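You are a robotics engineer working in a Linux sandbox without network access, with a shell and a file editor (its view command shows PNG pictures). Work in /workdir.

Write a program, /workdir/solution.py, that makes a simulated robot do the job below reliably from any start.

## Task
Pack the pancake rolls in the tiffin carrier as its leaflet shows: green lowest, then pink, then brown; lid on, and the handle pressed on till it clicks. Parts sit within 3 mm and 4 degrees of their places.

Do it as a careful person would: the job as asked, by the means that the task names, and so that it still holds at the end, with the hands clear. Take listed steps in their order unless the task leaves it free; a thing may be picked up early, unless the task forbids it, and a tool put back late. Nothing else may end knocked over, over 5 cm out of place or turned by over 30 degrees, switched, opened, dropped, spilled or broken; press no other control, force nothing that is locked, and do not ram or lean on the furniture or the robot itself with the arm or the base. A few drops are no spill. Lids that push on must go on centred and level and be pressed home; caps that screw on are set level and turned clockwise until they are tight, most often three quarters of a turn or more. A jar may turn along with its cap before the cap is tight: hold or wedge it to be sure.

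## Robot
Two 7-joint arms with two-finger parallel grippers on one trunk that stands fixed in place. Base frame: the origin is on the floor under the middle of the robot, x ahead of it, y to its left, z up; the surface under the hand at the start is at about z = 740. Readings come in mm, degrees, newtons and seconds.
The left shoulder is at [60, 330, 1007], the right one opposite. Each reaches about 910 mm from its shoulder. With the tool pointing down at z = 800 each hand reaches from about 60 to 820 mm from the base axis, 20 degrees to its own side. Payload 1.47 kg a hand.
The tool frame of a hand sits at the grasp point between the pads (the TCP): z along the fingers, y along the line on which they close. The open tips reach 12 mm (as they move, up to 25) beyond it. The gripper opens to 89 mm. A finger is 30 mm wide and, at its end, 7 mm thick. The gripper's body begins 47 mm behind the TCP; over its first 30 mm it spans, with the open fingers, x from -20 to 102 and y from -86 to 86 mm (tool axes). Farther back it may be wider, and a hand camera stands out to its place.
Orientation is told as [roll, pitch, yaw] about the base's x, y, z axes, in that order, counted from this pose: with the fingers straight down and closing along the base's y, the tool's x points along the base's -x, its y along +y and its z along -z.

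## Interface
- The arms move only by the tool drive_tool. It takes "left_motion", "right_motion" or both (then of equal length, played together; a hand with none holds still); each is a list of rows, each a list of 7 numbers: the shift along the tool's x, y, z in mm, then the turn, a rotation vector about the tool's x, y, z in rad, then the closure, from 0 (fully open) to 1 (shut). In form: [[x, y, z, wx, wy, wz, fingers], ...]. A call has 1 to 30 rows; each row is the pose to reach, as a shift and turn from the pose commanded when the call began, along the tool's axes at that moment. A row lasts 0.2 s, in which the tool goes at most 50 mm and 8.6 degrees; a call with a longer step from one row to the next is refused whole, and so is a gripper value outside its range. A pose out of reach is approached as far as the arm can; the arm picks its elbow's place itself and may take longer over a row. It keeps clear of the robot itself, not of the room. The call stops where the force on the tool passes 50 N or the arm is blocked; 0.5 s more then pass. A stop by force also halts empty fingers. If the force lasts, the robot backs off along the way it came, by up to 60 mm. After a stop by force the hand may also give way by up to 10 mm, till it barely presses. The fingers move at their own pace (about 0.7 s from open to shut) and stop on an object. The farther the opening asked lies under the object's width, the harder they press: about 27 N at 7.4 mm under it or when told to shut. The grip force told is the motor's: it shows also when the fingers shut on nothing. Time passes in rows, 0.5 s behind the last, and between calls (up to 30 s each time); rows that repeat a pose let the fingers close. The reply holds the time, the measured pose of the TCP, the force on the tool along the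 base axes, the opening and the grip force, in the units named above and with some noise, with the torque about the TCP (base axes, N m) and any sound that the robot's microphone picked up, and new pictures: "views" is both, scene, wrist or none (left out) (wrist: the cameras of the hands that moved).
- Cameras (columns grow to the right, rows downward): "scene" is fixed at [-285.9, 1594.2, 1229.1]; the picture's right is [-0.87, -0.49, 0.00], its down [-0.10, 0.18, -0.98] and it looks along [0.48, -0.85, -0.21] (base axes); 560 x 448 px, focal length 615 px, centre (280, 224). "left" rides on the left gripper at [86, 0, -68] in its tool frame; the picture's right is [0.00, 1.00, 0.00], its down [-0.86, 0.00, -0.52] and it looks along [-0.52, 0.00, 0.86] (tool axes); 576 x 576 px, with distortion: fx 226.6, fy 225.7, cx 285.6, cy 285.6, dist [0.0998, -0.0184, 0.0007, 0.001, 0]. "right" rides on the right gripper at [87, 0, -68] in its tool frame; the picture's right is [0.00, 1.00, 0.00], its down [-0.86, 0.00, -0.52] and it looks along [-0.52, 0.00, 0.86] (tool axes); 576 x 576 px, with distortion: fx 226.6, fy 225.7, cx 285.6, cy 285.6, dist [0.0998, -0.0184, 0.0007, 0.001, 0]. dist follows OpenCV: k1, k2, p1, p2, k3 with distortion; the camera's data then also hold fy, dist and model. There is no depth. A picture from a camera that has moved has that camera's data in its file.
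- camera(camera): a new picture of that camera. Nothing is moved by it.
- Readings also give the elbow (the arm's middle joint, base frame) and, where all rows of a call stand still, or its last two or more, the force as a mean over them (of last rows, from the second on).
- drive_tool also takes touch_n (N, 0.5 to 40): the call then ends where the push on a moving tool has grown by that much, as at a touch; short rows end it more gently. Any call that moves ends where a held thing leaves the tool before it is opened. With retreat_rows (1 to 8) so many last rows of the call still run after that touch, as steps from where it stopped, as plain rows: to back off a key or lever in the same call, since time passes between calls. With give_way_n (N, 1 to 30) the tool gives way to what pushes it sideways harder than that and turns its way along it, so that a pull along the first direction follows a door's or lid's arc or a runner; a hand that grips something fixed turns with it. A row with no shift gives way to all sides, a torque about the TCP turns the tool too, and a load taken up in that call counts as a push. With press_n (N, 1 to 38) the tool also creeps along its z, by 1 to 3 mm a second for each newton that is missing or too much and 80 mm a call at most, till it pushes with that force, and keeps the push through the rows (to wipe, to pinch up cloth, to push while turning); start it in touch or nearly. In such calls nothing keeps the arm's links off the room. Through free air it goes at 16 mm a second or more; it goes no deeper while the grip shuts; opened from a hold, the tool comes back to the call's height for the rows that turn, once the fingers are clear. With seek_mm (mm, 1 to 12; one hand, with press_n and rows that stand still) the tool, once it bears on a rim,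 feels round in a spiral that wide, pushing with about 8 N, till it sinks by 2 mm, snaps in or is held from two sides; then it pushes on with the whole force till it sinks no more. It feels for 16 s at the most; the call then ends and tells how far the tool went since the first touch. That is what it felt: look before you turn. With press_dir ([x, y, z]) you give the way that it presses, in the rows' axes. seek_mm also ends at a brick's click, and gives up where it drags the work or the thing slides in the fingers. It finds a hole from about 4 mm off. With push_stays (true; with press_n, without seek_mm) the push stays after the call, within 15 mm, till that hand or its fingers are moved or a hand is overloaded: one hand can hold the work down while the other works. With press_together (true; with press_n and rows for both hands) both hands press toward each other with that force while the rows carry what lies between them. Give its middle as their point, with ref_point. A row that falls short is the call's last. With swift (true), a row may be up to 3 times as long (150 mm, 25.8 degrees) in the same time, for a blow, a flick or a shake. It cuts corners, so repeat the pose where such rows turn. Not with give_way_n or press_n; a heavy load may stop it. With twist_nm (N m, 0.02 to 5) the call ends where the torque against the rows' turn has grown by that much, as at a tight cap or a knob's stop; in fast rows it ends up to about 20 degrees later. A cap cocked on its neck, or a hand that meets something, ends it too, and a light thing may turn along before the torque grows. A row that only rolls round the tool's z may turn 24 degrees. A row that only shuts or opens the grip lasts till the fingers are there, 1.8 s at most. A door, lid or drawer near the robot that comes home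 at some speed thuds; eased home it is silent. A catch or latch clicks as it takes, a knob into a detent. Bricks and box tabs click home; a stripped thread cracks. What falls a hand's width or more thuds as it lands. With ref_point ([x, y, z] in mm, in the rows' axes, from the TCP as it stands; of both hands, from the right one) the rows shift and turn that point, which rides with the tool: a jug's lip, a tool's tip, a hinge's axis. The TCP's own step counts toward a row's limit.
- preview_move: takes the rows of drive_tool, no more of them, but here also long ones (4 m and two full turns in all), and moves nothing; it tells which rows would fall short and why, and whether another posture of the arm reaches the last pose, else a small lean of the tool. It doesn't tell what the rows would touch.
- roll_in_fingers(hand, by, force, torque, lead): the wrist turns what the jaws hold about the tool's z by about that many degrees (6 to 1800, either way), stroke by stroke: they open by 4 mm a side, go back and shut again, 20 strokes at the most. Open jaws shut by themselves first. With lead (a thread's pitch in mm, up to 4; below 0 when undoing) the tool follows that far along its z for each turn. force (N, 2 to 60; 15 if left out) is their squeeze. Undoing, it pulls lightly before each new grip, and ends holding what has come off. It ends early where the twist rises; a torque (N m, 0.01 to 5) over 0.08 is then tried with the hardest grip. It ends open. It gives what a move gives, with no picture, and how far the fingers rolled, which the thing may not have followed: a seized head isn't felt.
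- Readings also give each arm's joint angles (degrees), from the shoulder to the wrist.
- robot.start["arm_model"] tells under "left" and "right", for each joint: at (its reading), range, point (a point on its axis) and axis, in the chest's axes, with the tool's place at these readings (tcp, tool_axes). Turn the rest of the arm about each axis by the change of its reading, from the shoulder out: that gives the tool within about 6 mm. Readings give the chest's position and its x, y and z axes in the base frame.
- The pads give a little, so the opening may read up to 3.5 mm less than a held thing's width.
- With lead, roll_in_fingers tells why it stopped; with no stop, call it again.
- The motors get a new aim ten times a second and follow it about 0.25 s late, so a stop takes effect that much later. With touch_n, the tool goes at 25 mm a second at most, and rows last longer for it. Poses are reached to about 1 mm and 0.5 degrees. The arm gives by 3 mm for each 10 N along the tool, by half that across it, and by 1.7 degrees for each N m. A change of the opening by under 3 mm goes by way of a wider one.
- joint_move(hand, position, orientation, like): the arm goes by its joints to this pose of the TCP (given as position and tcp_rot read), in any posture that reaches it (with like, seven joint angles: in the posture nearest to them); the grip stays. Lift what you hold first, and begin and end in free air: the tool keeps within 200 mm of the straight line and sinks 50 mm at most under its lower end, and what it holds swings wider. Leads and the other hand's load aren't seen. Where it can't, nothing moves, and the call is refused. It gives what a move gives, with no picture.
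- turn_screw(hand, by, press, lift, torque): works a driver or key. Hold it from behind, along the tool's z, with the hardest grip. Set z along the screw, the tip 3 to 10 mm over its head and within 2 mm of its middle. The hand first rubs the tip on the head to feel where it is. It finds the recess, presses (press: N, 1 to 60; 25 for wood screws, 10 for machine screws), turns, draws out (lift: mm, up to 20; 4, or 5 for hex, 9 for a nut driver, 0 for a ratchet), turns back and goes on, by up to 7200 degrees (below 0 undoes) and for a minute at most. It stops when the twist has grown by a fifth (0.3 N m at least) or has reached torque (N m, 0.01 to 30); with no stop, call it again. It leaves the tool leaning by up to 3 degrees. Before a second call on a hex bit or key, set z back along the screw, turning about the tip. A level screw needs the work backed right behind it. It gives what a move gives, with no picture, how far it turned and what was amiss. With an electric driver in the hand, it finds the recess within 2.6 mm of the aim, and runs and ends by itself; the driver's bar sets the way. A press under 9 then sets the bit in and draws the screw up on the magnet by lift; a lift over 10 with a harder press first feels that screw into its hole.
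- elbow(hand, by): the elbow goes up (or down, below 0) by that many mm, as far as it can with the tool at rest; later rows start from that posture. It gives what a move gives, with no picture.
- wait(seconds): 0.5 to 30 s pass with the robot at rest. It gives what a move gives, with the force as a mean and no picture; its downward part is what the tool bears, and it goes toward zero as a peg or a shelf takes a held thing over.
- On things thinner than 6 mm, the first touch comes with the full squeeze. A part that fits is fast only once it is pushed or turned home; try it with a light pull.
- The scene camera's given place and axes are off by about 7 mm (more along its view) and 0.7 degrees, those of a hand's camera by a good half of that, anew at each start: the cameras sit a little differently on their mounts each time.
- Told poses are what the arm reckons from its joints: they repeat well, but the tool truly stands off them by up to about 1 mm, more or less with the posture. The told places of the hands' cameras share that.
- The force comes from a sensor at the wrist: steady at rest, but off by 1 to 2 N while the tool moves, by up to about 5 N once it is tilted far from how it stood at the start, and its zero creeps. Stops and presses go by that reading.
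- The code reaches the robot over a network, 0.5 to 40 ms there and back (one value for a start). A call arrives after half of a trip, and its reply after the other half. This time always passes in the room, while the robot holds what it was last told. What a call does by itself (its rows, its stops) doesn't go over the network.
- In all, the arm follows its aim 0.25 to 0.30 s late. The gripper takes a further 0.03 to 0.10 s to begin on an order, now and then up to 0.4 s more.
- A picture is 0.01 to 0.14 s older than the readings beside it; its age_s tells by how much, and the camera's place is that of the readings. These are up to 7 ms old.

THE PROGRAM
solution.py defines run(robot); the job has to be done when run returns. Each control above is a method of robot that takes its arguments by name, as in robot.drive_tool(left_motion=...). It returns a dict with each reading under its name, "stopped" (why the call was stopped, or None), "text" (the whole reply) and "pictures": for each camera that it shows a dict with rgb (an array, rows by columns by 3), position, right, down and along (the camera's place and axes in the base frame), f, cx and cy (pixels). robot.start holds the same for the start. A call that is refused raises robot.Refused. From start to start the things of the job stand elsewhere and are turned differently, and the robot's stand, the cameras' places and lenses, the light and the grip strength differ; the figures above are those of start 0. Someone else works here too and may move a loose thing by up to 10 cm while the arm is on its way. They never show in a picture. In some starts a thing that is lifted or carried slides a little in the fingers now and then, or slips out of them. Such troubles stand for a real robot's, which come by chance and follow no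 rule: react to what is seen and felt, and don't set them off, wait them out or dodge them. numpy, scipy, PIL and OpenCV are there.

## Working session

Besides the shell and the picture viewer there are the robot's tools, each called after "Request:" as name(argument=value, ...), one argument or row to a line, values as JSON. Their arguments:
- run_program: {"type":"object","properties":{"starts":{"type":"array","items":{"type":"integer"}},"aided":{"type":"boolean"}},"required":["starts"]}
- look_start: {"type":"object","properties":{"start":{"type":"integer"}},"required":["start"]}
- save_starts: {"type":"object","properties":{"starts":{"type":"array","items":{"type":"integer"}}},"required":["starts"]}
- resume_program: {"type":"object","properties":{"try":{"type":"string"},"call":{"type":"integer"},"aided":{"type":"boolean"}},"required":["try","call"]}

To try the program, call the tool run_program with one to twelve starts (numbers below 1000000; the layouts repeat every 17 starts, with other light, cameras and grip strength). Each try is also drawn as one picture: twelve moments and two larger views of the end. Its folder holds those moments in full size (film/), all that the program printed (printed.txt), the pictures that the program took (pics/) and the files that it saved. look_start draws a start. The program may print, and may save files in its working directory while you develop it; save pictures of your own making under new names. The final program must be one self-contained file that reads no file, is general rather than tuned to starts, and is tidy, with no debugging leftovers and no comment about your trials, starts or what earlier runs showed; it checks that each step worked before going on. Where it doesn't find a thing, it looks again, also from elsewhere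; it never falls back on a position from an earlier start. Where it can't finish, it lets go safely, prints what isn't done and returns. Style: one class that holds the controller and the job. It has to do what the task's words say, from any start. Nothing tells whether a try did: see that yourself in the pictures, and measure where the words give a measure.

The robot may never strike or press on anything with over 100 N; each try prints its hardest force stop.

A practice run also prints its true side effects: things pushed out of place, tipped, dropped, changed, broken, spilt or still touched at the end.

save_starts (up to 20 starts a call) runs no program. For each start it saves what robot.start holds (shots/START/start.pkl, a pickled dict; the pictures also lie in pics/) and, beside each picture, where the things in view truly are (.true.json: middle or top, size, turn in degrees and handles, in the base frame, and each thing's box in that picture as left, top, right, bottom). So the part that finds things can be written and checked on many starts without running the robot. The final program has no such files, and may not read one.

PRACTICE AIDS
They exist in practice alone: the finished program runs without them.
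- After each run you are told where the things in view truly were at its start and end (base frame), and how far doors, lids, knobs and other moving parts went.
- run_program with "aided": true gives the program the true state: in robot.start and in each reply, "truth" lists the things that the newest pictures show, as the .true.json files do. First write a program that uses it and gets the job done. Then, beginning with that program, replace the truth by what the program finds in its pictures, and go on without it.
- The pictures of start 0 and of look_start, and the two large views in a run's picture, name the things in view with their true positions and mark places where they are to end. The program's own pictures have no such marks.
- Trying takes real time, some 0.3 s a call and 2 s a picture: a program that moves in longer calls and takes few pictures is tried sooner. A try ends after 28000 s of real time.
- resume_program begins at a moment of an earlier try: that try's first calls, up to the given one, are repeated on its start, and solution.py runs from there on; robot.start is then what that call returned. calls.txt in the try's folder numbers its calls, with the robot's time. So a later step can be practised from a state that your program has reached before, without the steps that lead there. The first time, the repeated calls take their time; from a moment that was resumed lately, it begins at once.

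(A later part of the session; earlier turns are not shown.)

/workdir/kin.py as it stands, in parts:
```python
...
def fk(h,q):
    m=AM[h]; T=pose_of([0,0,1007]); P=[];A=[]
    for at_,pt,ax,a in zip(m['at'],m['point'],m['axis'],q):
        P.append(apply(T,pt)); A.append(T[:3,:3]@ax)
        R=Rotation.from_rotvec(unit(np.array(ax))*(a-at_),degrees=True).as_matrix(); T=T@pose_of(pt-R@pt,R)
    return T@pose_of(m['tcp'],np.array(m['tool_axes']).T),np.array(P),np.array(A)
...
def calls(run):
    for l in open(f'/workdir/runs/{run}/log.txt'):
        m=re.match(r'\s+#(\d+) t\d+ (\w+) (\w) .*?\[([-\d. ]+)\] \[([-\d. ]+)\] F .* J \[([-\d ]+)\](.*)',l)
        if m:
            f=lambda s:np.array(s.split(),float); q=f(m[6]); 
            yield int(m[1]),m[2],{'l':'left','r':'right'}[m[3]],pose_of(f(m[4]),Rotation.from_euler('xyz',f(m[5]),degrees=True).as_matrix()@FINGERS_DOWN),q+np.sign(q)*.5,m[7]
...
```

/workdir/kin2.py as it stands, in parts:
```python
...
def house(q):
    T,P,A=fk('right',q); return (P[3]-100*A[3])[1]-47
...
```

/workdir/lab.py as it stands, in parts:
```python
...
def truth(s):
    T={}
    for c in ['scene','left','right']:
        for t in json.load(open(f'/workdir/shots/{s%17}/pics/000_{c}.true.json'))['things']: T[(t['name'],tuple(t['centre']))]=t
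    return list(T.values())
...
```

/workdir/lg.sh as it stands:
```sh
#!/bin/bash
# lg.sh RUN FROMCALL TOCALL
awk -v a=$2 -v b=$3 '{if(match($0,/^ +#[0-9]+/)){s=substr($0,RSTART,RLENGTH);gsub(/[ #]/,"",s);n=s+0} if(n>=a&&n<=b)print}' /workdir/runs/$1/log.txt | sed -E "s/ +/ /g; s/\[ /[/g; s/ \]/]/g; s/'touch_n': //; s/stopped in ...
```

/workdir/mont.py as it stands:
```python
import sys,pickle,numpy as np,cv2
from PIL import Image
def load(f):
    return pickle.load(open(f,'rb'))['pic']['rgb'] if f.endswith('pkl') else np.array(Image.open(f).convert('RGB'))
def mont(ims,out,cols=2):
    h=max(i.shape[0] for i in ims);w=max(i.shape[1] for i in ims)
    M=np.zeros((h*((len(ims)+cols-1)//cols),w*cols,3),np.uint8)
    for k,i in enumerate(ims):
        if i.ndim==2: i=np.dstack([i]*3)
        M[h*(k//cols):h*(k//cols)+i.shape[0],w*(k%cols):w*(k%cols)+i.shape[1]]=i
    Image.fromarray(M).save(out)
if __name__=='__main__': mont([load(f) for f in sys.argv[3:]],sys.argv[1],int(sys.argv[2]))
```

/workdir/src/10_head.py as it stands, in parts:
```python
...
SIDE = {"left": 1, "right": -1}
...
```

```bash
cd /workdir && cat lab.py plansim.py show.py; ls shots
```

```text
import glob,pickle,json,sys
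from mont import mont,load
exec(''.join(open(f).read() for f in sorted(glob.glob('/workdir/src/*.py'))))
np.set_printoptions(precision=2,suppress=True,linewidth=170)
def truth(s):
    T={}
    for c in ['scene','left','right']:
        for t in json.load(open(f'/workdir/shots/{s%17}/pics/000_{c}.true.json'))['things']: T[(t['name'],tuple(t['centre']))]=t
    return list(T.values())
def surveys():
    for f in sorted(glob.glob('/workdir/runs/*/survey.pkl')):
        V=pickle.load(open(f,'rb'))
        for v in V: v.rgb=v.rgb.astype(np.float32); v.free=v.free.astype(np.float32)
        yield int(f.split('start')[1].split('/')[0]),V
def startviews(s):
    d=pickle.load(open(f'/workdir/shots/{s}/start.pkl','rb')); out=[]
    p=TiffinPacker(SimpleNamespace(start=d,camera=lambda camera:d))
    for p.hand in SIDE: out.append(p.look())
    return out
NAME={'carrier frame':'frame','enamel tin':'tin','enamel lid':'lid','carrier handle':'handle','green pancake roll':'green','pink pancake roll':'pink','brown pancake roll':'brown','white parts tray':'white tray','red parts tray':'red tray','carrier leaflet':'leaflet'}
def tthings(T):
    out=[]
    for t in T:
        k=NAME.get(t['name'])
        if k: out.append(SimpleNamespace(kind=k,pose=pose_of([*t['centre'][:2],t['centre'][2] if k in LAYERS else t['foot_top_z'][0]],yaw=t['yaw']),tilt=t['tilt']))
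    return out
def err(th,TT):
    c=[t for t in TT if t.kind==th.kind]
    if not c: return np.full(4,np.nan)
    t=min(c,key=lambda t:norm(t.pose[:3,3]-th.pose[:3,3]))
    return np.r_[th.pose[:3,3]-t.pose[:3,3],0 if th.kind=='lid' else wrap(yaw_of(th.pose)-yaw_of(t.pose),180)]
def draw(p,view,things,k=2):
    im=cv2.resize(np.clip(view.rgb*1.3,0,255).astype(np.uint8),None,fx=k,fy=k,interpolation=cv2.INTER_CUBIC)
    for th in things:
        e=p.outline(th,view); sh=p.visible(e[0],view,th)
        for q in project(view,e[0][sh]): cv2.circle(im,tuple((((q+.5)*k-.5)*8).round().astype(int)),6,(255,255,0),-1,cv2.LINE_AA,3)
    return im
def packer0():
    s,V=next(surveys()); p=TiffinPacker(SimpleNamespace(start=None))
    for p.hand in SIDE:
        vs=[v for v in V if v.hand==p.hand]; p.learn_table_colour(vs); p.mount[p.hand]=inv(vs[0].told)@vs[0].camera
    return p
def oldview(p,f,hand):
    d=pickle.load(open('/workdir/runs/'+f+'.pkl','rb')); p.hand=hand
    p.state={hand+'_position':d['pose'][0],hand+'_tcp_rot':Rotation.from_matrix(d['pose'][1]@FINGERS_DOWN).as_euler('xyz',degrees=True),hand+'_grip_width':d.get('w') or 89}
    p.robot=SimpleNamespace(camera=lambda camera:{'pictures':{hand:d['pic']},**p.state,'text':''})
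    v=p.look(); v.truth=tthings(d['truth'] or []); return v
def rect(v,pose,ua,va,ur,vr,k=5,w=0):
    U,W=np.meshgrid(np.arange(ur[0],ur[1],1/k),np.arange(vr[1],vr[0],-1/k))
    P=np.full(U.shape+(3,),float(w)); P[...,ua]=U; P[...,va]=W
    px=project(v,apply(pose,P)).astype(np.float32)
    im=np.clip(cv2.remap(v.rgb,px,None,cv2.INTER_CUBIC),0,255).astype(np.uint8)
    for u in range(-200,200,10):
        for q in range(-200,200,10):
            cv2.circle(im,(int((u-ur[0])*k),int((vr[1]-q)*k)),2 if u%50==0 or q%50==0 else 1,(0,0,255) if u and q else (255,255,0),-1)
    return im
def runviews(run):
    d=glob.glob(f'/workdir/runs/{run}')[0]; R=pickle.load(open(d+'/rec.pkl','rb'))
    F=[f for f in sorted(glob.glob(d+'/pics/*.png'),key=lambda f:int(f.split('/')[-1].split('_')[0])) if '/000_' not in f and 'scene' not in f]
    F=F[-len(R):]
    return {r['view'].n:(r,f) for r,f in zip(R,F)}
def at(RV,n,p=None,final=True):
    r,f=RV[n]; p=p or TiffinPacker(SimpleNamespace(start=None)); last=RV[max(RV)][0]
    p.mount=last['mount']; p.table_colour=last['colour']; p.corner=last['corner']
    for th,(k,q) in zip(p.things,r['things']): th.pose=q
    p.load=None if r['load'] is None else p.things[r['load']]
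    v=SimpleNamespace(**vars(r['view'])); v.rgb=load(f).astype(np.float32); p.place_camera(v); v.truth=tthings(r['truth']); v.raw=r['truth']; p.hand=v.hand
    return p,v
"""Kinematic dry run of the job on the true layouts (no pictures)."""
from kin2 import *
import time
class Fake:
    class Refused(Exception): pass
    def __init__(s):
        s.T={h:pose_of([540,240*SIDE[h],1080],attitude(0)) for h in SIDE}; s.q={h:ik(h,[89,16,-88,97,16,82,0],s.T[h]) for h in SIDE}; s.Q=[]; s.ne=0; s.w={h:89. for h in SIDE}; s.n=0; s.start={**s.rep(),'arm_model':AM,'chest position':[0,0,1007]}
    def rep(s):
        d={'stopped':None,'text':'heard: snap'}
        for h in SIDE: d.update({h+'_position':s.T[h][:3,3],h+'_tcp_rot':Rotation.from_matrix(s.T[h][:3,:3]@FINGERS_DOWN).as_euler('xyz',degrees=True),h+'_grip_width':s.w[h],h+'_grip_force':1.,h+'_ft_force':[0,0,0],h+'_ft_torque':[0,0,0],h+'_joint angles':s.q[h],h+'_elbow':fk(h,s.q[h])[1][3]})
        return d
    def drive_tool(s,**k):
        s.n+=1
        R=np.array(k.get('left_motion') or k.get('right_motion'))
        if k.get('touch_n')==3 and len(R)>26 and 27<norm(R[-1,:3])<29: return {**s.rep(),'stopped':'touch'}
        for h in SIDE:
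            if h+'_motion' in k:
                for r in np.array(k[h+'_motion']):
                    g=s.T[h]@nudge(np.r_[r[:3],np.degrees(r[3:6])]); s.q[h]=ik(h,s.q[h],g,n=2)
                    s.Q.append([*s.q[h],-SIDE[h]*swivel(h,s.q[h]),house(s.q['right']),gap(fk(h,s.q[h])[0],g)[0]])
                r=np.array(k[h+'_motion'][-1]); s.T[h]=s.T[h]@nudge(np.r_[r[:3],np.degrees(r[3:6])]); s.w[h]=max(89*(1-r[6]),s.minw)
        return {**s.rep(),'stopped':None}
    minw=0
    def elbow(s,hand,by):
        s.ne+=1; q=s.q[hand]; z=fk(hand,q)[1][3,2]+by
        for _ in range(60):
            _,P,A=fk(hand,q); nv=np.linalg.svd(np.c_[np.cross(A,s.T[hand][:3,3]-P)/1000,A*.3].T)[2][-1]
            if abs(P[3,2]-z)<1: break
            q=ik(hand,q+nv*np.clip((z-P[3,2])/(fk(hand,q+nv)[1][3,2]-P[3,2]),-4,4),s.T[hand],n=1)
        s.q[hand]=q; return s.rep()
def world(s,rng=None):
    TT=[t for t in tthings(truth(s)) if 'tray' not in t.kind]
    c=np.mean([t.pose[:3,3] for t in TT if t.kind in('tin','lid')],0)
    dx=50 if c[0]>655 else 0; dy=round((c[1]-370)/50)*50
    TT+=[SimpleNamespace(kind='red tray',pose=pose_of([*c[:2],740],yaw=yaw_of([t for t in TT if t.kind=='lid'][0].pose))),SimpleNamespace(kind='leaflet',pose=pose_of([810+dx,-79+dy,740],yaw=-90)@PARTS['leaflet'].stance)]
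    TT+=[t for t in tthings(truth(s)) if t.kind=='white tray'] or [SimpleNamespace(kind='white tray',pose=pose_of([618+dx,-220+dy,740],yaw=-90))]
    return TT,np.array([995+dx*.7,-530+dy,740.])
class Dry(TiffinPacker):
    def survey(p):
        for p.hand in SIDE: p.park()
    def look(p): p.pics+=1; return SimpleNamespace(tool=p.tool)
    def fit(p,thing,*a,**k): thing.pose=thing.pose.copy(); return 1.
    def still_there(p,*a): return True
    def missing_near(p,*a): return []
    def best_turn(p,*a): pass
    def pick_up(p,thing,hand,grip,e):
        p.robot.minw=PARTS[thing.kind].openings[2]
        p.log.append('%s/%s %s %.1f'%(thing.kind[:2],hand[0],p.coordinates(thing.pose@grip)[3:].round().astype(int).tolist(),p.cost)); super().pick_up(thing,hand,grip,e)
    def fetch(p,thing,plan,e): p.cost=plan[0]; return super().fetch(thing,plan,e)
if __name__=='__main__':
  for s in map(int,sys.argv[1:]):
    t0=time.time(); p=Dry(Fake()); p.things,p.corner=world(s); p.frame=p.of_kind('frame')[0]; p.stack=[p.frame]; p.pics=0; p.cost=-1; p.log=[]
    print('start',s,p.frame.pose[:2,3],round(yaw_of(p.frame.pose))); p.pack(); print('  ',' | '.join(p.log).replace(', ',',')); print('   pics',p.pics,'calls',p.robot.n,'t %.0f'%(time.time()-t0),flush=True); Q=np.array(p.robot.Q); print('   ',Q.min(0).round().astype(int),Q.max(0).round().astype(int),'elbows',p.robot.ne)
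"""show.py KINDS(comma|all|none)[,true] run:n ..."""
from lab import *
ims=[]; K=sys.argv[1].split(',')
for a in sys.argv[2:]:
    run,n=a.split(':'); p,v=at(runviews(run),int(n))
    if 'true' in K: p.things=v.truth
    ims.append(draw(p,v,[t for t in p.others() if t.kind in K or 'all' in K],1.5))
mont(ims,'/tmp/a.png',2)
0
1
10
11
12
13
14
15
16
2
3
4
5
6
7
8
9
```

```bash
cd /workdir && export OMP_NUM_THREADS=1 OPENBLAS_NUM_THREADS=1; cat kin.py; python kin2.py; ./lg.sh 031_start21 0 30 260; for r in runs/031*; do ./lg.sh $(basename $r) 0 12 300 | grep "joint" | cut -c1-12,100-300; done
```

```text
from lab import *
import re
AM=pickle.load(open('/workdir/shots/0/start.pkl','rb'))['arm_model']
def fk(h,q):
    m=AM[h]; T=pose_of([0,0,1007]); P=[];A=[]
    for at_,pt,ax,a in zip(m['at'],m['point'],m['axis'],q):
        P.append(apply(T,pt)); A.append(T[:3,:3]@ax)
        R=Rotation.from_rotvec(unit(np.array(ax))*(a-at_),degrees=True).as_matrix(); T=T@pose_of(pt-R@pt,R)
    return T@pose_of(m['tcp'],np.array(m['tool_axes']).T),np.array(P),np.array(A)
def ik(h,q,goal,W=np.ones(7),n=4):
    q=np.array(q,float)
    for _ in range(n):
        T,P,A=fk(h,q); J=np.c_[np.cross(A,T[:3,3]-P)/1000,A*.3].T*W
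        e=np.r_[(goal-T)[:3,3]/1000,Rotation.from_matrix(goal[:3,:3]@T[:3,:3].T).as_rotvec()*.3]
        q+=np.degrees(W*(J.T@np.linalg.solve(J@J.T+1e-5*np.eye(6),e)))
    return q
def swivel(h,q):
    T,P,A=fk(h,q); out=unit(P[4]-P[0]); up=unit(UP-out*out[2]); e=P[3]-P[0]
    return np.degrees(np.arctan2(e@np.cross(up,out),e@up))
def calls(run):
    for l in open(f'/workdir/runs/{run}/log.txt'):
        m=re.match(r'\s+#(\d+) t\d+ (\w+) (\w) .*?\[([-\d. ]+)\] \[([-\d. ]+)\] F .* J \[([-\d ]+)\](.*)',l)
        if m:
            f=lambda s:np.array(s.split(),float); q=f(m[6]); 
            yield int(m[1]),m[2],{'l':'left','r':'right'}[m[3]],pose_of(f(m[4]),Rotation.from_euler('xyz',f(m[5]),degrees=True).as_matrix()@FINGERS_DOWN),q+np.sign(q)*.5,m[7]
if __name__=='__main__':
  for run in sys.argv[1:]:
    last={}; p=TiffinPacker(SimpleNamespace(start=None))
    for n,k,h,T,q,ex in calls(run):
        p.hand=h; F,P,A=fk(h,q); s=''
        if k=='drive':
            T0,g=last[h]
            for w in p.between([T0,T],35): g=ik(h,g,w)
            s='pred %s sw %.0f'%(g.round().astype(int),swivel(h,g))
        last[h]=T,q
        print(n,h[0],q.astype(int),'sw %.0f'%swivel(h,q),s,P[3].round(),A[3],'LEAN' if 'leant' in ex else '')
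-561.6600589072195
-553.277413226784
-512.8495229430861
-503.5258633854471
-522.9286462637549
0 0.0 0.0 [  56.9  -19.3  -29.1  116.1   -9.4   81.  -149.4] -522 [-44. -30.  51. 115.  23.  86.   1.] -522 dev 57 z 1074
1 50.0 50.0 [  40.4  -16.6  -15.3  117.3   -4.4   78.7 -153.4] -500 [-45. -30.  52. 116.  24.  84.   1.] -500 dev 45 z 1064
2 0.0 0.0 [  62.3  -23.3  -35.5  125.5  -13.6   74.2 -147.1] -544 [-43. -32.  51. 125.  25.  79.  -2.] -544 dev 64 z 1026
3 0.0 0.0 [  86.3  -20.9  -51.2  113.1  -16.5   80.8 -140.2] -530 [-49. -29.  59. 112.  24.  84.   4.] -534 dev 97 z 1064
4 50.0 51.0 [  19.8  -17.7   -9.1  129.3   -3.    68.2 -167.8] -496 [-55. -33.  54. 128.  27.  75. -14.] -496 dev 39 z 1000
5 50.0 50.0 [  35.7  -20.9   -2.1  118.9   -0.7   82.  -146.2] -494 [-26. -32.  44. 118.  22.  87.  12.] -494 dev 25 z 1082
6 17.0 3.0 [  42.4  -27.1  -21.8  128.8  -10.    76.7 -154.8] -543 [-39. -36.  41. 128.  23.  81.  -7.] -543 dev 40 z 1039
7 50.0 50.0 [  20.3  -22.5   -2.3  122.5   -1.1   80.1 -161.7] -496 [-40. -34.  42. 122.  22.  85.  -4.] -496 dev 24 z 1068
8 0.0 0.0 [  47.5  -26.7  -25.2  127.8  -11.3   77.  -152.7] -547 [-39. -35.  43. 127.  23.  81.  -6.] -547 dev 45 z 1040
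9 0.0 0.0 [  62.3  -19.5  -35.   124.6  -11.5   71.9 -147.5] -528 [-45. -31.  55. 123.  26.  77.  -0.] -528 dev 67 z 1017
10 50.0 0.0 [  47.3  -26.9  -24.6  125.5  -11.1   79.4 -153. ] -547 [-39. -35.  42. 125.  23.  83.  -5.] -547 dev 44 z 1055
11 0.0 0.0 [  65.6  -18.1  -40.5  117.5  -11.9   76.7 -150.7] -527 [-53. -30.  58. 117.  25.  81.  -3.] -527 dev 77 z 1046
12 0.0 0.0 [  60.6  -23.1  -32.5  117.   -12.3   82.9 -148.2] -540 [-42. -31.  47. 116.  22.  87.  -1.] -540 dev 59 z 1080
13 0.0 -100.0 [  75.2  -41.7  -40.6  119.5  -25.8   94.1 -139.3] -612 [-38. -36.  35. 120.  20.  91.  -8.] -612 dev 77 z 1100
14 0.0 0.0 [  39.3  -31.2  -19.9  123.8  -10.2   85.8 -157.2] -551 [-37. -37.  34. 123.  20.  89.  -9.] -551 dev 34 z 1088
15 50.0 -50.0 [  57.7  -37.1  -31.6  122.1  -18.5   90.8 -148.7] -592 [-37. -38.  32. 122.  19.  91. -10.] -592 dev 51 z 1098
16 20.0 6.0 [  55.9  -24.9  -29.5  119.2  -12.1   82.9 -149.8] -545 [-41. -33.  44. 118.  22.  86.  -3.] -545 dev 53 z 1078
[  60.8  -21.8  -21.8  117.2   -8.    83.2 -138.6] [ 274.   32. -225.  116.  -22.   88.   55.] dev 128 z 959
[  60.8  -21.8  -21.8  117.2   -8.    83.2 -138.6] [ 94. -32. -45. 116. -22.  88.  55.] dev 10 z 1086
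[[0.0, 0.0, -1.0], [0.6371, 0.7708, 0.0], [0.2018, -0.1668, -0.9651], [0.4332, 0.899, -0.0648], [-0.8615, 0.4341, 0.2633], [0.4498, 0.8932, -0.0011], [0.0007, 0.0009, 1.0]]
> survey 
 #1 t4 joint l 0 {'position': [540, 240, 1080.0], 'orientation': [0, 0, 180], 'like': [89, 16, -88, 97, 16, 82, 0]} [540.3 239.9 1080.1] [0.1 -0.2 179.9] F [0 0.1 -0.2] w 89.0 0.1 J [86 13 -85 95 13 83 0] 
 #2 t5 elbow l 0 {'by': -17.46829124328615} [540.1 240.1 1079.7] [0.1 -0.2 179.9] F [0.2 -0.1 -0.3] w 89.0 0.2 J [86 24 -93 94 24 87 -8] 
 #3 t7 l 8 [339.3 359.6 1046.4] [-0.1 0.3 179.9] F [0.1 0 0.1] w 89.0 0.0 J [122 51 -146 136 25 89 -35] 
 #4 t10 joint r 0 {'position': [540, -240, 1080.0], 'orientation': [0, 0, 180], 'like': [89, 16, -88, 97, 16, 82, 0]} [455.4 -274.6 1130.2] [-4.6 -28.6 101.1] F [1 0.9 0.3] w 89.0 0.2 J [18 -15 -23 109 22 88 74] ['the right forearm leant on something, up to 64
 #5 t10 r 8 [454.3 -275.8 1128.5] [-4.4 -28.3 101.8] F [1.1 0.7 0.1] w 89.0 0.1 J [18 -15 -23 109 22 88 74] ['the right forearm leant on something, up to 50 N', 'hardest press of base, trunk or arm so far: 50 N', 'stopped in row 2 (right hand): the arm was blo
!! survey RuntimeError('the hand was stopped on its way')
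 #6 t14 r 8 [409.6 -305.3 1091.4] [-2 -17.5 133.2] F [0.2 -0.2 -0.7] w 89.0 0.0 J [13 -16 -15 112 9 94 45] ['the right forearm leant on something, up to 67 N', 'hardest press of base, trunk or arm so far: 67 N', 'stopped in row 8 (right hand): the arm was bloc
END frame [655.0, 120.0] -90 ['#5 the hand was stopped on its way'] calls 7 pics 0 t 14.0 cpu 0 elbow -351.9
 #1 t4 joint 97, 16, 82, 0]} [540.2 239.7 1080.3] [0.2 -0.1 -179.9] F [-0.2 -0.1 -0.2] w 88.7 0.0 J [87 13 -85 95 13 83 0] 
 #4 t11 join8, 97, 16, 82, 0]} [539.7 -240 1080] [0 0.1 -179.9] F [-0.2 0 0.1] w 88.7 0.0 J [88 13 -86 95 13 83 0] 
 #1 t4 joint 97, 16, 82, 0]} [540.5 239.7 1080.1] [-0.1 0.1 180] F [0.2 -0.4 -0.2] w 88.8 0.0 J [87 13 -85 95 13 83 0] 
 #4 t11 join8, 97, 16, 82, 0]} [539.5 -240.2 1079.9] [0.2 -0.1 179.9] F [0.1 0 -0.1] w 88.8 0.0 J [87 12 -85 95 12 83 0] 
 #1 t4 joint 97, 16, 82, 0]} [540 239.4 1080.5] [-0.1 0.2 179.9] F [0.4 0 0.2] w 88.8 0.0 J [88 13 -86 95 13 83 0] 
 #4 t10 join8, 97, 16, 82, 0]} [540.1 -240.4 1080.4] [0.2 0.1 -179.9] F [-0.1 0 0.1] w 88.8 0.0 J [87 13 -85 95 13 83 0] 
 #1 t4 joint 97, 16, 82, 0]} [540.3 239.9 1080.1] [0.1 -0.2 179.9] F [0 0.1 -0.2] w 89.0 0.1 J [86 13 -85 95 13 83 0] 
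 #4 t10 join8, 97, 16, 82, 0]} [455.4 -274.6 1130.2] [-4.6 -28.6 101.1] F [1 0.9 0.3] w 89.0 0.2 J [18 -15 -23 109 22 88 74] ['the right forearm leant on something, up to 64 N', 'hardest press of base, trunk or ar
 #1 t4 joint 97, 16, 82, 0]} [540.1 239.8 1080.3] [0 0.1 179.9] F [-0.2 0.4 0] w 88.7 0.1 J [88 13 -86 95 13 83 0] 
 #4 t10 join8, 97, 16, 82, 0]} [539.7 -239.8 1080.3] [0 -0.1 179.9] F [0.2 -0.5 0.1] w 88.7 0.1 J [87 13 -85 95 13 83 0] 
 #1 t4 joint 97, 16, 82, 0]} [539.6 240.2 1080.3] [0.1 -0.1 -179.8] F [-0.1 -0.2 -0.1] w 88.8 0.0 J [87 13 -86 95 13 83 0] 
 #4 t11 join8, 97, 16, 82, 0]} [539.9 -240 1080.1] [0 0.1 179.8] F [-0.2 0.3 -0.3] w 88.8 0.1 J [88 13 -86 95 13 83 0] 
 #1 t4 joint 97, 16, 82, 0]} [539.9 239.7 1080.2] [0.2 0.1 179.8] F [-0.2 -0.1 -0.1] w 88.9 0.0 J [88 13 -86 96 13 83 0] 
 #4 t11 join8, 97, 16, 82, 0]} [539.9 -239.8 1079.7] [0.1 0.2 -179.8] F [0 -0.1 0] w 88.9 0.0 J [88 13 -86 96 13 83 0] 
 #1 t4 joint 97, 16, 82, 0]} [539.8 240.1 1080.9] [0 0 -180] F [-0.4 0.2 0.3] w 88.8 0.0 J [87 13 -85 95 13 83 0] 
 #4 t10 join8, 97, 16, 82, 0]} [540 -240 1080] [0 -0.1 179.8] F [0.2 0.2 0] w 88.8 0.0 J [87 13 -85 95 13 83 0] 
 #1 t4 joint 97, 16, 82, 0]} [540.3 239.8 1080] [0.1 0 -179.8] F [0.8 0.3 -0.1] w 88.9 0.0 J [87 13 -85 95 13 83 0] 
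 #4 t11 join8, 97, 16, 82, 0]} [540.1 -239.8 1080] [0.1 0.1 180] F [0.2 -0.1 0] w 88.9 0.2 J [87 12 -85 95 12 83 0] 
 #1 t4 joint 97, 16, 82, 0]} [540 240.5 1080.5] [0.1 0 -179.7] F [0.3 0.3 0.1] w 88.7 0.0 J [87 13 -86 95 13 83 0] 
 #4 t10 join8, 97, 16, 82, 0]} [539.5 -239.5 1080.1] [-0.1 0 -179.9] F [0.2 -0.3 -0.4] w 88.7 0.0 J [88 12 -86 95 13 83 0] 
 #1 t4 joint 97, 16, 82, 0]} [540.2 239.9 1079.5] [0 0.1 179.8] F [0.2 -0.4 0.1] w 88.7 0.0 J [88 13 -86 95 13 83 0] 
 #4 t10 join8, 97, 16, 82, 0]} [539.9 -240.1 1079.9] [-0.1 0 180] F [-0.1 -0.2 0] w 88.7 0.0 J [87 13 -85 95 13 83 0] 
 #1 t4 joint 97, 16, 82, 0]} [540.1 239.7 1079.9] [0 -0.1 -179.8] F [0 0 0] w 88.7 0.1 J [87 13 -85 95 13 83 0] 
 #4 t11 join8, 97, 16, 82, 0]} [540.3 -239.6 1080.1] [-0.1 -0.1 179.8] F [-0.2 0.2 0] w 88.7 0.0 J [86 13 -85 95 13 83 0] 
```

```bash
cd /workdir && ls runs/031_start21 runs/031_start21/*/ | head -50; cat runs/031_start21/calls.txt | cut -c1-300; python - <<EOF
import pickle
d=pickle.load(open('shots/4/start.pkl','rb')); print(d['arm_model']['right'])
EOF
grep -n "#4 " runs/031_start21/log.txt
```

```text
runs/031_start21:
calls.txt
film
film.png
log.txt
pics
printed.txt
rec.pkl
solution.py

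runs/031_start21/film/:
00_0s.png
01_0s.png
02_7s.png
03_7s.png
04_7s.png
05_14s.png
06_14s.png
07_14s.png
08_14s.png
09_14s.png
10_14s.png
11_14s.png

runs/031_start21/pics/:
000_left.json
000_left.png
000_right.json
000_right.png
000_scene.json
000_scene.png
009_scene.json
009_scene.png
1 3.8 s joint_move
2 4.9 s elbow
3 7.1 s drive_tool
4 9.7 s joint_move
5 10.5 s drive_tool
6 14.0 s drive_tool
7 14.0 s camera
{'at': [19.83, -17.66, -9.13, 129.29, -2.98, 68.21, -167.8], 'range': [[-175.0, 175.0], [-116.0, 118.0], [-175.0, 175.0], [-3.0, 181.0], [-175.0, 175.0], [-95.0, 178.0], [-175.0, 175.0]], 'point': [[60.0, -330.0, 0.0], [60.0, -330.0, 0.0], [-23.6, -360.2, 279.2], [25.6, -351.2, 294.9], [365.4, -281.7, 239.5], [365.4, -281.7, 239.5], [439.6, -265.7, 142.5]], 'axis': [[0.0, 0.0, 1.0], [-0.3392, 0.9407, 0.0], [-0.2855, -0.1029, 0.9528], [-0.1926, 0.9801, 0.0482], [0.9074, 0.1966, -0.3715], [-0.2118, 0.9773, -0.0001], [-0.0003, -0.0002, -1.0]], 'slides': [False, False, False, False, False, False, False], 'tcp': [439.6, -265.7, -7.3], 'tool_axes': [[-1.0, -0.0005, 0.0003], [-0.0005, 1.0, -0.0002], [-0.0003, -0.0002, -1.0]]}
5:     #4 t10 joint r 0 {'position': [540, -240, 1080.0], 'orientation': [0, 0, 180], 'like': [89, 16, -88, 97, 16, 82, 0]} [ 455.4 -274.6 1130.2] [ -4.6 -28.6 101.1] F [1.  0.9 0.3] w 89.0 0.2 J [ 18 -15 -23 109  22  88  74] ['the right forearm leant on something, up to 64 N', 'hardest press of base, trunk or arm so far: 48 N', 'stops so far: 1', 'stopped (right hand): the arm was blocked; the commanded pose is now the measured one']
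```

Request:
save_starts(
  starts=[21,24,30],
)

```text
shots/21: start.pkl, pics/000_scene.true.json, pics/000_right.true.json, pics/000_left.true.json
shots/24: start.pkl, pics/000_scene.true.json, pics/000_right.true.json, pics/000_left.true.json
shots/30: start.pkl, pics/000_scene.true.json, pics/000_right.true.json, pics/000_left.true.json
```

```bash
cd /workdir && python - <<EOF
import pickle
for s in (4,21,7,24,13,30):
    d=pickle.load(open(f'shots/{s}/start.pkl','rb')); print(s,d['right_joint angles'],d['right_position'],d['right_tcp_rot'],d['right_elbow'],d['left_joint angles'],d['left_position'])
EOF
ls -d runs/*start4 runs/*start7; for r in runs/*start4; do [ -f $r/log.txt ] && grep joint $r/log.txt | cut -c1-250; done; cat runs/031_start21/printed.txt
```

```text
4 [19.8, -17.7, -9.1, 129.3, -3.0, 68.2, -167.8] [439.5, -265.6, 999.7] [0.0, 0.0, 0.0] [26.0, -350.9, 1302.0] [66.1, -13.3, -40.5, 110.8, -8.7, 79.5, -152.0] [462.0, 180.5, 1067.0]
21 [-57.1, -48.5, 45.9, 124.2, 32.6, 93.3, 159.3] [388.4, -251.9, 1066.7] [0.0, -0.1, 0.1] [-13.9, -145.9, 1228.9] [38.9, -14.1, -14.2, 126.5, -3.8, 67.2, -153.5] [430.3, 170.0, 995.6]
7 [20.3, -22.5, -2.3, 122.5, -1.1, 80.1, -161.7] [406.1, -221.9, 1067.6] [-0.2, 0.0, 0.1] [1.0, -353.9, 1298.2] [59.6, -10.6, -29.2, 112.7, -5.2, 76.5, -148.1] [443.7, 129.7, 1052.1]
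24 [20.1, -23.4, -2.7, 126.0, -1.1, 77.4, -162.1] [403.7, -226.0, 1051.0] [0.0, 0.0, 0.0] [-3.0, -355.9, 1297.0] [28.1, -4.1, -10.2, 117.3, -0.8, 66.6, -161.8] [491.8, 193.1, 991.6]
13 [75.2, -41.7, -40.6, 119.5, -25.8, 94.1, -139.3] [386.3, -255.2, 1100.0] [0.0, -0.1, 0.0] [51.0, -498.0, 1252.0] [37.9, -14.4, -0.5, 114.7, -0.1, 79.7, -142.6] [382.1, 84.6, 1071.8]
30 [72.7, -48.7, -38.7, 123.7, -28.2, 96.8, -138.9] [365.8, -283.1, 1093.5] [0.1, 0.0, 0.0] [34.0, -524.1, 1231.1] [35.5, -6.8, 5.8, 102.7, 0.7, 84.2, -138.9] [389.8, 36.0, 1099.5]
runs/009_start7
runs/014_start4
runs/015_start4
     #1 t4 joint l 0 {'position': [540, 240, 1080.0], 'orientation': [0, 0, 180], 'like': [89, 16, -88, 97, 16, 82, 0]} [ 540.1  240.3 1079.8] [   0.    -0.1 -179.9] F [ 0.1  0.1 -0.1] w 88.7 0.0 J [ 87  13 -85  95  13  83   0] 
     #4 t11 joint r 0 {'position': [540, -240, 1080.0], 'orientation': [0, 0, 180], 'like': [89, 16, -88, 97, 16, 82, 0]} [ 540.  -240.4 1080.4] [   0.1    0.  -179.9] F [-0.1 -0.3 -0.3] w 88.7 0.2 J [ 87  13 -85  95  13  83   0] 
Not done: tin, green, tin, pink, tin, brown, lid, handle (the hand was stopped on its way).
```

View /workdir/runs/031_start21/film.png

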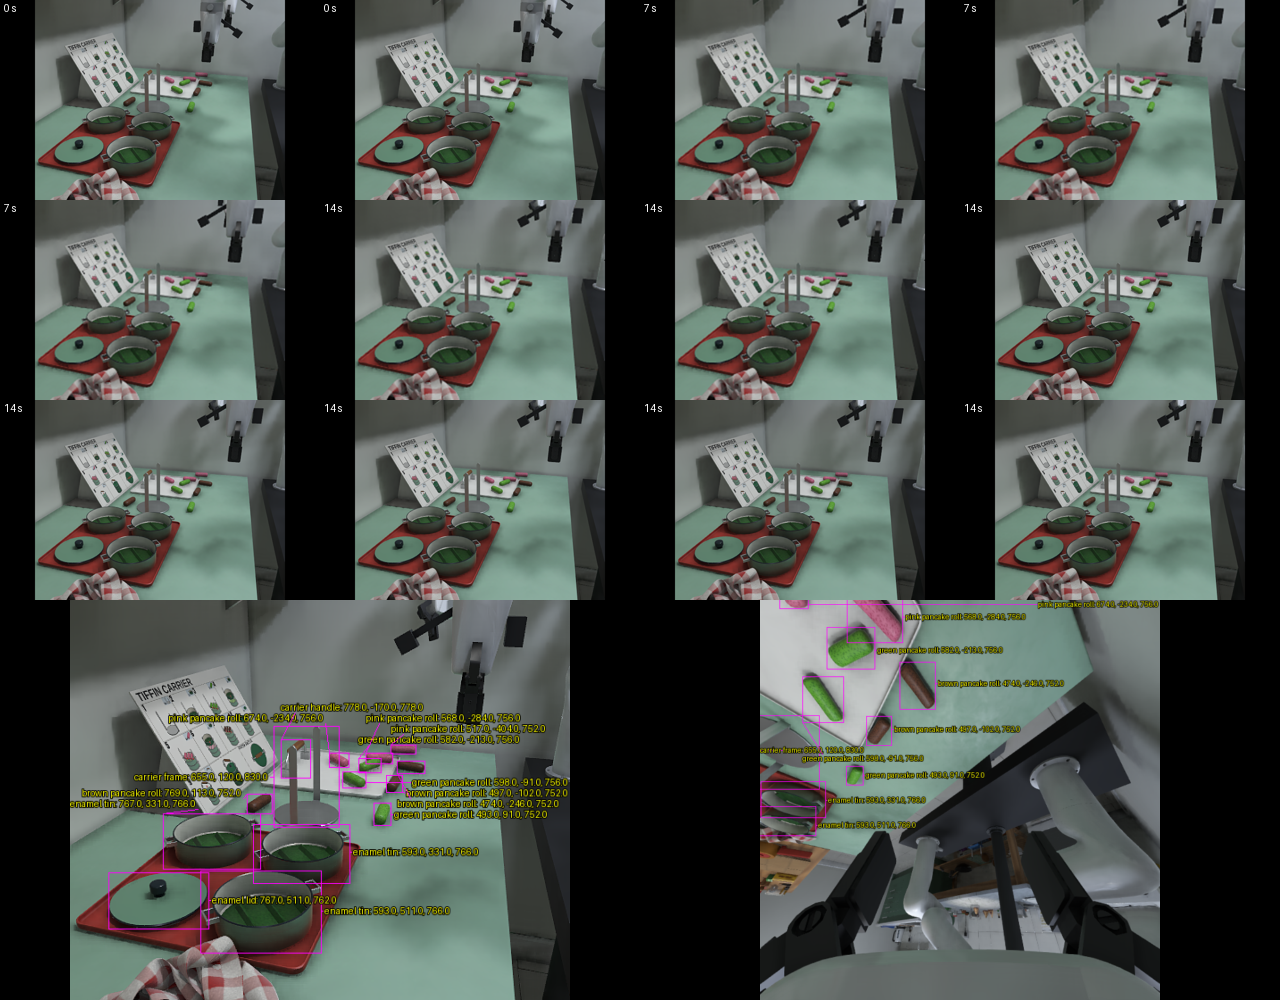

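Request:
save_starts(
  starts=[1007,1024,1041,1058,1010,1027,1044,1004,1021,1008,1025,1016,1033,1001,1018,1000,1009,1011,1013,1005],
)

```text
shots/1007: start.pkl, pics/000_scene.true.json, pics/000_right.true.json, pics/000_left.true.json
shots/1024: start.pkl, pics/000_scene.true.json, pics/000_right.true.json, pics/000_left.true.json
shots/1041: start.pkl, pics/000_scene.true.json, pics/000_right.true.json, pics/000_left.true.json
shots/1058: start.pkl, pics/000_scene.true.json, pics/000_right.true.json, pics/000_left.true.json
shots/1010: start.pkl, pics/000_scene.true.json, pics/000_right.true.json, pics/000_left.true.json
shots/1027: start.pkl, pics/000_scene.true.json, pics/000_right.true.json, pics/000_left.true.json
shots/1044: start.pkl, pics/000_scene.true.json, pics/000_right.true.json, pics/000_left.true.json
shots/1004: start.pkl, pics/000_scene.true.json, pics/000_right.true.json, pics/000_left.true.json
shots/1021: start.pkl, pics/000_scene.true.json, pics/000_right.true.json, pics/000_left.true.json
shots/1008: start.pkl, pics/000_scene.true.json, pics/000_right.true.json, pics/000_left.true.json
shots/1025: start.pkl, pics/000_scene.true.json, pics/000_right.true.json, pics/000_left.true.json
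shots/1016: start.pkl, pics/000_scene.true.json, pics/000_right.true.json, pics/000_left.true.json
shots/1033: start.pkl, pics/000_scene.true.json, pics/000_right.true.json, pics/000_left.true.json
shots/1001: start.pkl, pics/000_scene.true.json, pics/000_right.true.json, pics/000_left.true.json
shots/1018: start.pkl, pics/000_scene.true.json, pics/000_right.true.json, pics/000_left.true.json
shots/1000: start.pkl, pics/000_scene.true.json, pics/000_right.true.json, pics/000_left.true.json
shots/1009: start.pkl, pics/000_scene.true.json, pics/000_right.true.json, pics/000_left.true.json
shots/1011: start.pkl, pics/000_scene.true.json, pics/000_right.true.json, pics/000_left.true.json
shots/1013: start.pkl, pics/000_scene.true.json, pics/000_right.true.json, pics/000_left.true.json
shots/1005: start.pkl, pics/000_scene.true.json, pics/000_right.true.json, pics/000_left.true.json
```

```bash
cd /workdir && export OMP_NUM_THREADS=1 OPENBLAS_NUM_THREADS=1; python - <<EOF
from kin2 import *
import os
for s in sorted(int(x) for x in os.listdir('shots') if int(x)>16):
    d=pickle.load(open(f'shots/{s}/start.pkl','rb')); print(s,s%17,np.round(d['right_joint angles']),np.round(d['right_position']),'%.0f'%house(d['right_joint angles']),np.round(d['left_joint angles']),np.round(d['left_position']))
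for r in sorted(glob.glob('runs/031*')):
    C=list(calls(os.path.basename(r)))
    for h in SIDE:
        Q=np.array([c[4] for c in C if c[2]==h]); print(r,h,Q.min(0).astype(int),Q.max(0).astype(int), '%.0f'%min(map(house,Q[::3])) if h=='right' else '')
EOF
```

```text
21 4 [-57. -48.  46. 124.  33.  93. 159.] [ 388. -252. 1067.] -270 [  39.  -14.  -14.  126.   -4.   67. -154.] [430. 170. 996.]
24 7 [  20.  -23.   -3.  126.   -1.   77. -162.] [ 404. -226. 1051.] -498 [  28.   -4.  -10.  117.   -1.   67. -162.] [492. 193. 992.]
30 13 [  73.  -49.  -39.  124.  -28.   97. -139.] [ 366. -283. 1094.] -634 [  36.   -7.    6.  103.    1.   84. -139.] [ 390.   36. 1100.]
1000 14 [  60.  -19.  -45.  124.  -14.   70. -158.] [ 463. -256. 1005.] -539 [  42.  -12.  -15.  113.   -3.   79. -152.] [ 438.  148. 1067.]
1001 15 [  73.  -30.  -57.  126.  -26.   73. -152.] [ 456. -286.  994.] -591 [  40.   -8.  -12.  118.   -2.   69. -151.] [ 446.  126. 1009.]
1004 1 [  28.  -20.   -7.  120.   -3.   80. -158.] [ 415. -205. 1071.] -501 [  72.  -16.  -42.  121.  -11.   71. -145.] [ 438.  151. 1015.]
1005 2 [  40.  -30.  -21.  129.  -11.   80. -156.] [ 387. -252. 1054.] -551 [  27.   -3.    3.  116.    0.   67. -149.] [453.  97. 992.]
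1007 4 [   5.    1.    8.  110.   -0.   68. -167.] [ 530. -222.  997.] -462 [  28.   -5.    2.  111.    0.   74. -150.] [ 451.  105. 1039.]
1008 5 [  48.  -19.  -11.  118.   -4.   80. -142.] [ 376. -110. 1072.] -496 [  72.  -15.  -42.  121.  -11.   71. -145.] [ 438.  149. 1013.]
1009 6 [  58.  -22.  -42.  124.  -15.   73. -158.] [ 451. -270. 1019.] -551 [  39.  -14.  -13.  119.   -3.   75. -153.] [ 432.  164. 1043.]
1010 7 [  18.  -25.   -2.  120.   -1.   85. -164.] [ 395. -242. 1096.] -499 [  38.  -15.   -1.  115.   -0.   80. -143.] [ 382.   88. 1074.]
1011 8 [  59.  -21.  -31.  116.  -11.   82. -149.] [ 422. -191. 1080.] -532 [  38.  -20.  -16.  125.   -6.   74. -155.] [ 418.  199. 1034.]
1013 10 [  44.  -28.  -22.  123.  -10.   83. -155.] [ 396. -238. 1074.] -545 [  51.  -17.  -13.  118.   -4.   79. -141.] [ 379.  100. 1064.]
1016 13 [  74.  -44.  -40.  121.  -26.   95. -139.] [ 380. -263. 1099.] -618 [  27.   -7.    2.  111.    0.   76. -151.] [ 448.  117. 1051.]
1018 15 [  75.  -19.  -57.  122.  -17.   69. -154.] [ 476. -243.  993.] -543 [  27.   -5.    2.  117.    0.   68. -150.] [451. 105. 998.]
1021 1 [  35.  -11.  -24.  120.   -5.   70. -167.] [ 480. -265. 1013.] -497 [  80.  -27.  -46.  116.  -19.   83. -140.] [ 424.  184. 1071.]
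1024 4 [  20.  -23.   -3.  121.   -1.   82. -162.] [ 402. -228. 1081.] -498 [  39.  -15.  -14.  126.   -4.   69. -154.] [ 429.  173. 1005.]
1025 5 [  41.  -13.  -20.  117.   -5.   76. -157.] [ 451. -195. 1046.] -496 [  75.  -24.  -42.  114.  -16.   84. -143.] [ 424.  185. 1084.]
1027 7 [  36.  -17.  -12.  116.   -3.   80. -155.] [ 425. -183. 1074.] -498 [  60.  -26.  -22.  121.  -10.   83. -139.] [ 365.  143. 1079.]
1033 13 [  74.  -44.  -40.  120.  -26.   95. -139.] [ 380. -263. 1100.] -618 [  34.  -12.    4.  109.    1.   83. -142.] [ 385.   70. 1090.]
1041 4 [  34.  -18.  -11.  115.   -4.   83. -156.] [ 422. -191. 1087.] -500 [  27.   -5.    3.  117.    0.   68. -150.] [451. 108. 999.]
1044 7 [-57. -50.  47. 127.  34.  92. 158.] [ 388. -253. 1052.] -265 [  40.  -13.  -14.  124.   -3.   69. -153.] [ 435.  159. 1006.]
1058 4 [  20.  -30.    6.  140.    3.   71. -156.] [ 347. -182.  999.] -497 [  40.  -12.  -13.  120.   -3.   72. -152.] [ 436.  153. 1024.]
runs/031_start17 left [  22   12 -156   51   -8   17 -128] [166  70 -31 140 103 104 108] 
runs/031_start17 right [  24   12 -155   54  -10   18 -151] [174  66 -33 149  98  91 121] -415
runs/031_start18 left [  12   13 -156   47  -11   22 -124] [168  66 -28 145  73  92 101] 
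runs/031_start18 right [  36   12 -156   42  -13   16 -125] [161  67 -32 145  83 102 143] -409
runs/031_start20 left [  30   11 -154   56  -13   32 -132] [150  57 -37 139  61  96 102] 
runs/031_start20 right [  27   13 -155   50  -13   29 -148] [143  57 -35 139  82  99 116] -404
runs/031_start21 left [  86   13 -146   94   13   83  -35] [122  51 -85 136  25  89   0] 
runs/031_start21 right [ 13 -16 -23 109   9  88  45] [ 18 -15 -15 112  22  94  74] -506
runs/031_start23 left [  20   13 -155   77  -11   27 -124] [170  60 -44 140  67  89  96] 
runs/031_start23 right [  31   12 -155   72  -17   19 -124] [174  60 -48 154  96  92 141] -404
runs/031_start24 left [  12   11 -156   57  -10   35 -124] [147  61 -28 138  73  94 100] 
runs/031_start24 right [  11   13 -156   52  -10   29 -124] [155  67 -23 145  87  91 104] -415
runs/031_start27 left [  17   12 -155   47  -14   31 -124] [144  69 -26 138  64  93 104] 
runs/031_start27 right [  17   13 -155   29  -11   -3 -132] [157  67 -27 146  98  96 102] -404
runs/031_start28 left [  46   13 -154   65  -15   30 -124] [147  68 -41 142  90  91  94] 
runs/031_start28 right [  63   12 -156   67  -10   26 -124] [144  57 -47 138  81  89  97] -404
runs/031_start29 left [  28   13 -155   69  -17   24 -124] [142  55 -45 145  66  93 105] 
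runs/031_start29 right [  20   12 -156   54   -7   20 -142] [171  61 -41 149  99  99  95] -409
runs/031_start30 left [  37   12 -157   86  -10   27 -126] [175  57 -47 145  69  90  96] 
runs/031_start30 right [  37    9 -159   58  -10    2 -139] [175  72 -39 152  92 106 142] -415
runs/031_start32 left [  25   12 -155   49  -10   28 -126] [156  70 -24 151  99  91 107] 
runs/031_start32 right [  34   13 -155   65  -17   23 -124] [146  60 -42 148  96 106 105] -404
runs/031_start33 left [  16   13 -152   29  -13   12 -127] [143  71 -25 143 102  98  98] 
runs/031_start33 right [  31   13 -155   29  -12   24 -133] [146  68 -29 144 115  97 109] -405
```

```bash
cd /workdir && export OMP_NUM_THREADS=1 OPENBLAS_NUM_THREADS=1; python - <<EOF
from kin2 import *
import os
A=np.array([87.5,13,-85.5,95,13,83,0]); B=A*[1,-1,1,1,1,1,1]+[-180,0,180,0,0,0,0]
for s in sorted(int(x) for x in os.listdir('shots')):
    d=pickle.load(open(f'shots/{s}/start.pkl','rb')); q=np.array(d['right_joint angles'])
    w=[t for t in truth(s) if 'enamel lid' in t['name']][0]['centre'][1]-460
    print(s,s%17,'wall %d'%(-553+w),np.round(q[:3]),'%.0f'%house(q),'A %.0f B %.0f'%tuple(min(map(house,np.linspace(q,g,40))) for g in (A,B)),'dist %.0f %.0f'%(norm(q-A),norm(q-B)),'low %.0f'%min(fk('right',x)[0][2,3] for x in np.linspace(q,min((A,B),key=lambda g:norm(q-g)),20)))
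EOF
```

```text
0 0 wall -553 [ 57. -19. -29.] -522 A -522 B -522 dist 169 247 low 1042
1 1 wall -503 [ 40. -17. -15.] -500 A -500 B -500 dist 180 233 low 1035
2 2 wall -553 [ 62. -23. -36.] -544 A -544 B -544 dist 167 254 low 1014
3 3 wall -553 [ 86. -21. -51.] -530 A -530 B -530 dist 152 272 low 1049
4 4 wall -502 [ 20. -18.  -9.] -496 A -500 B -496 dist 203 231 low 998
5 5 wall -503 [ 36. -21.  -2.] -494 A -495 B -494 dist 181 219 low 1039
6 6 wall -550 [ 42. -27. -22.] -543 A -543 B -543 dist 183 240 low 1019
7 7 wall -503 [ 20. -22.  -2.] -496 A -504 B -496 dist 200 222 low 1033
8 8 wall -553 [ 48. -27. -25.] -547 A -547 B -547 dist 178 243 low 1019
9 9 wall -553 [ 62. -20. -35.] -528 A -528 B -528 dist 166 253 low 1009
10 10 wall -553 [ 47. -27. -25.] -547 A -547 B -547 dist 178 243 low 1027
11 11 wall -553 [ 66. -18. -40.] -527 A -527 B -527 dist 165 259 low 1032
12 12 wall -553 [ 61. -23. -32.] -540 A -540 B -540 dist 167 251 low 1044
13 13 wall -653 [ 75. -42. -41.] -612 A -612 B -612 dist 164 262 low 1054
14 14 wall -553 [ 39. -31. -20.] -551 A -551 B -551 dist 186 238 low 1040
15 15 wall -603 [ 58. -37. -32.] -592 A -592 B -592 dist 174 251 low 1047
16 16 wall -547 [ 56. -25. -30.] -545 A -545 B -545 dist 171 247 low 1041
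21 4 wall -502 [-57. -48.  46.] -270 A -509 B -407 dist 262 178 low 1041
24 7 wall -503 [ 20. -23.  -3.] -498 A -506 B -498 dist 200 223 low 1026
30 13 wall -653 [ 73. -49. -39.] -634 A -634 B -634 dist 168 261 low 1050
1000 14 wall -553 [ 60. -19. -45.] -539 A -539 B -539 dist 173 263 low 1003
1001 15 wall -603 [ 73. -30. -57.] -591 A -591 B -591 dist 169 276 low 994
1004 1 wall -503 [ 28. -20.  -7.] -501 A -503 B -501 dist 191 226 low 1035
1005 2 wall -553 [ 40. -30. -21.] -551 A -551 B -551 dist 185 240 low 1025
1007 4 wall -502 [5. 1. 8.] -462 A -462 B -464 dist 210 214 low 997
1008 5 wall -503 [ 48. -19. -11.] -496 A -496 B -496 dist 170 228 low 1037
1009 6 wall -550 [ 58. -22. -42.] -551 A -551 B -551 dist 175 261 low 1012
1010 7 wall -503 [ 18. -25.  -2.] -499 A -510 B -499 dist 202 223 low 1044
1011 8 wall -553 [ 59. -21. -31.] -532 A -532 B -532 dist 168 249 low 1045
1013 10 wall -553 [ 44. -28. -22.] -545 A -545 B -545 dist 181 240 low 1035
1016 13 wall -653 [ 74. -44. -40.] -618 A -618 B -618 dist 165 262 low 1053
1018 15 wall -603 [ 75. -19. -57.] -543 A -543 B -543 dist 166 277 low 993
1021 1 wall -503 [ 35. -11. -24.] -497 A -497 B -497 dist 190 244 low 1009
1024 4 wall -502 [ 20. -23.  -3.] -498 A -506 B -498 dist 200 223 low 1038
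1025 5 wall -503 [ 41. -13. -20.] -496 A -496 B -496 dist 181 237 low 1028
1027 7 wall -503 [ 36. -17. -12.] -498 A -498 B -498 dist 184 229 low 1038
1033 13 wall -653 [ 74. -44. -40.] -618 A -618 B -618 dist 165 262 low 1053
1041 4 wall -502 [ 34. -18. -11.] -500 A -500 B -500 dist 185 229 low 1044
1044 7 wall -503 [-57. -50.  47.] -265 A -510 B -407 dist 263 177 low 1032
1058 4 wall -502 [ 20. -30.   6.] -497 A -512 B -497 dist 203 217 low 998
```

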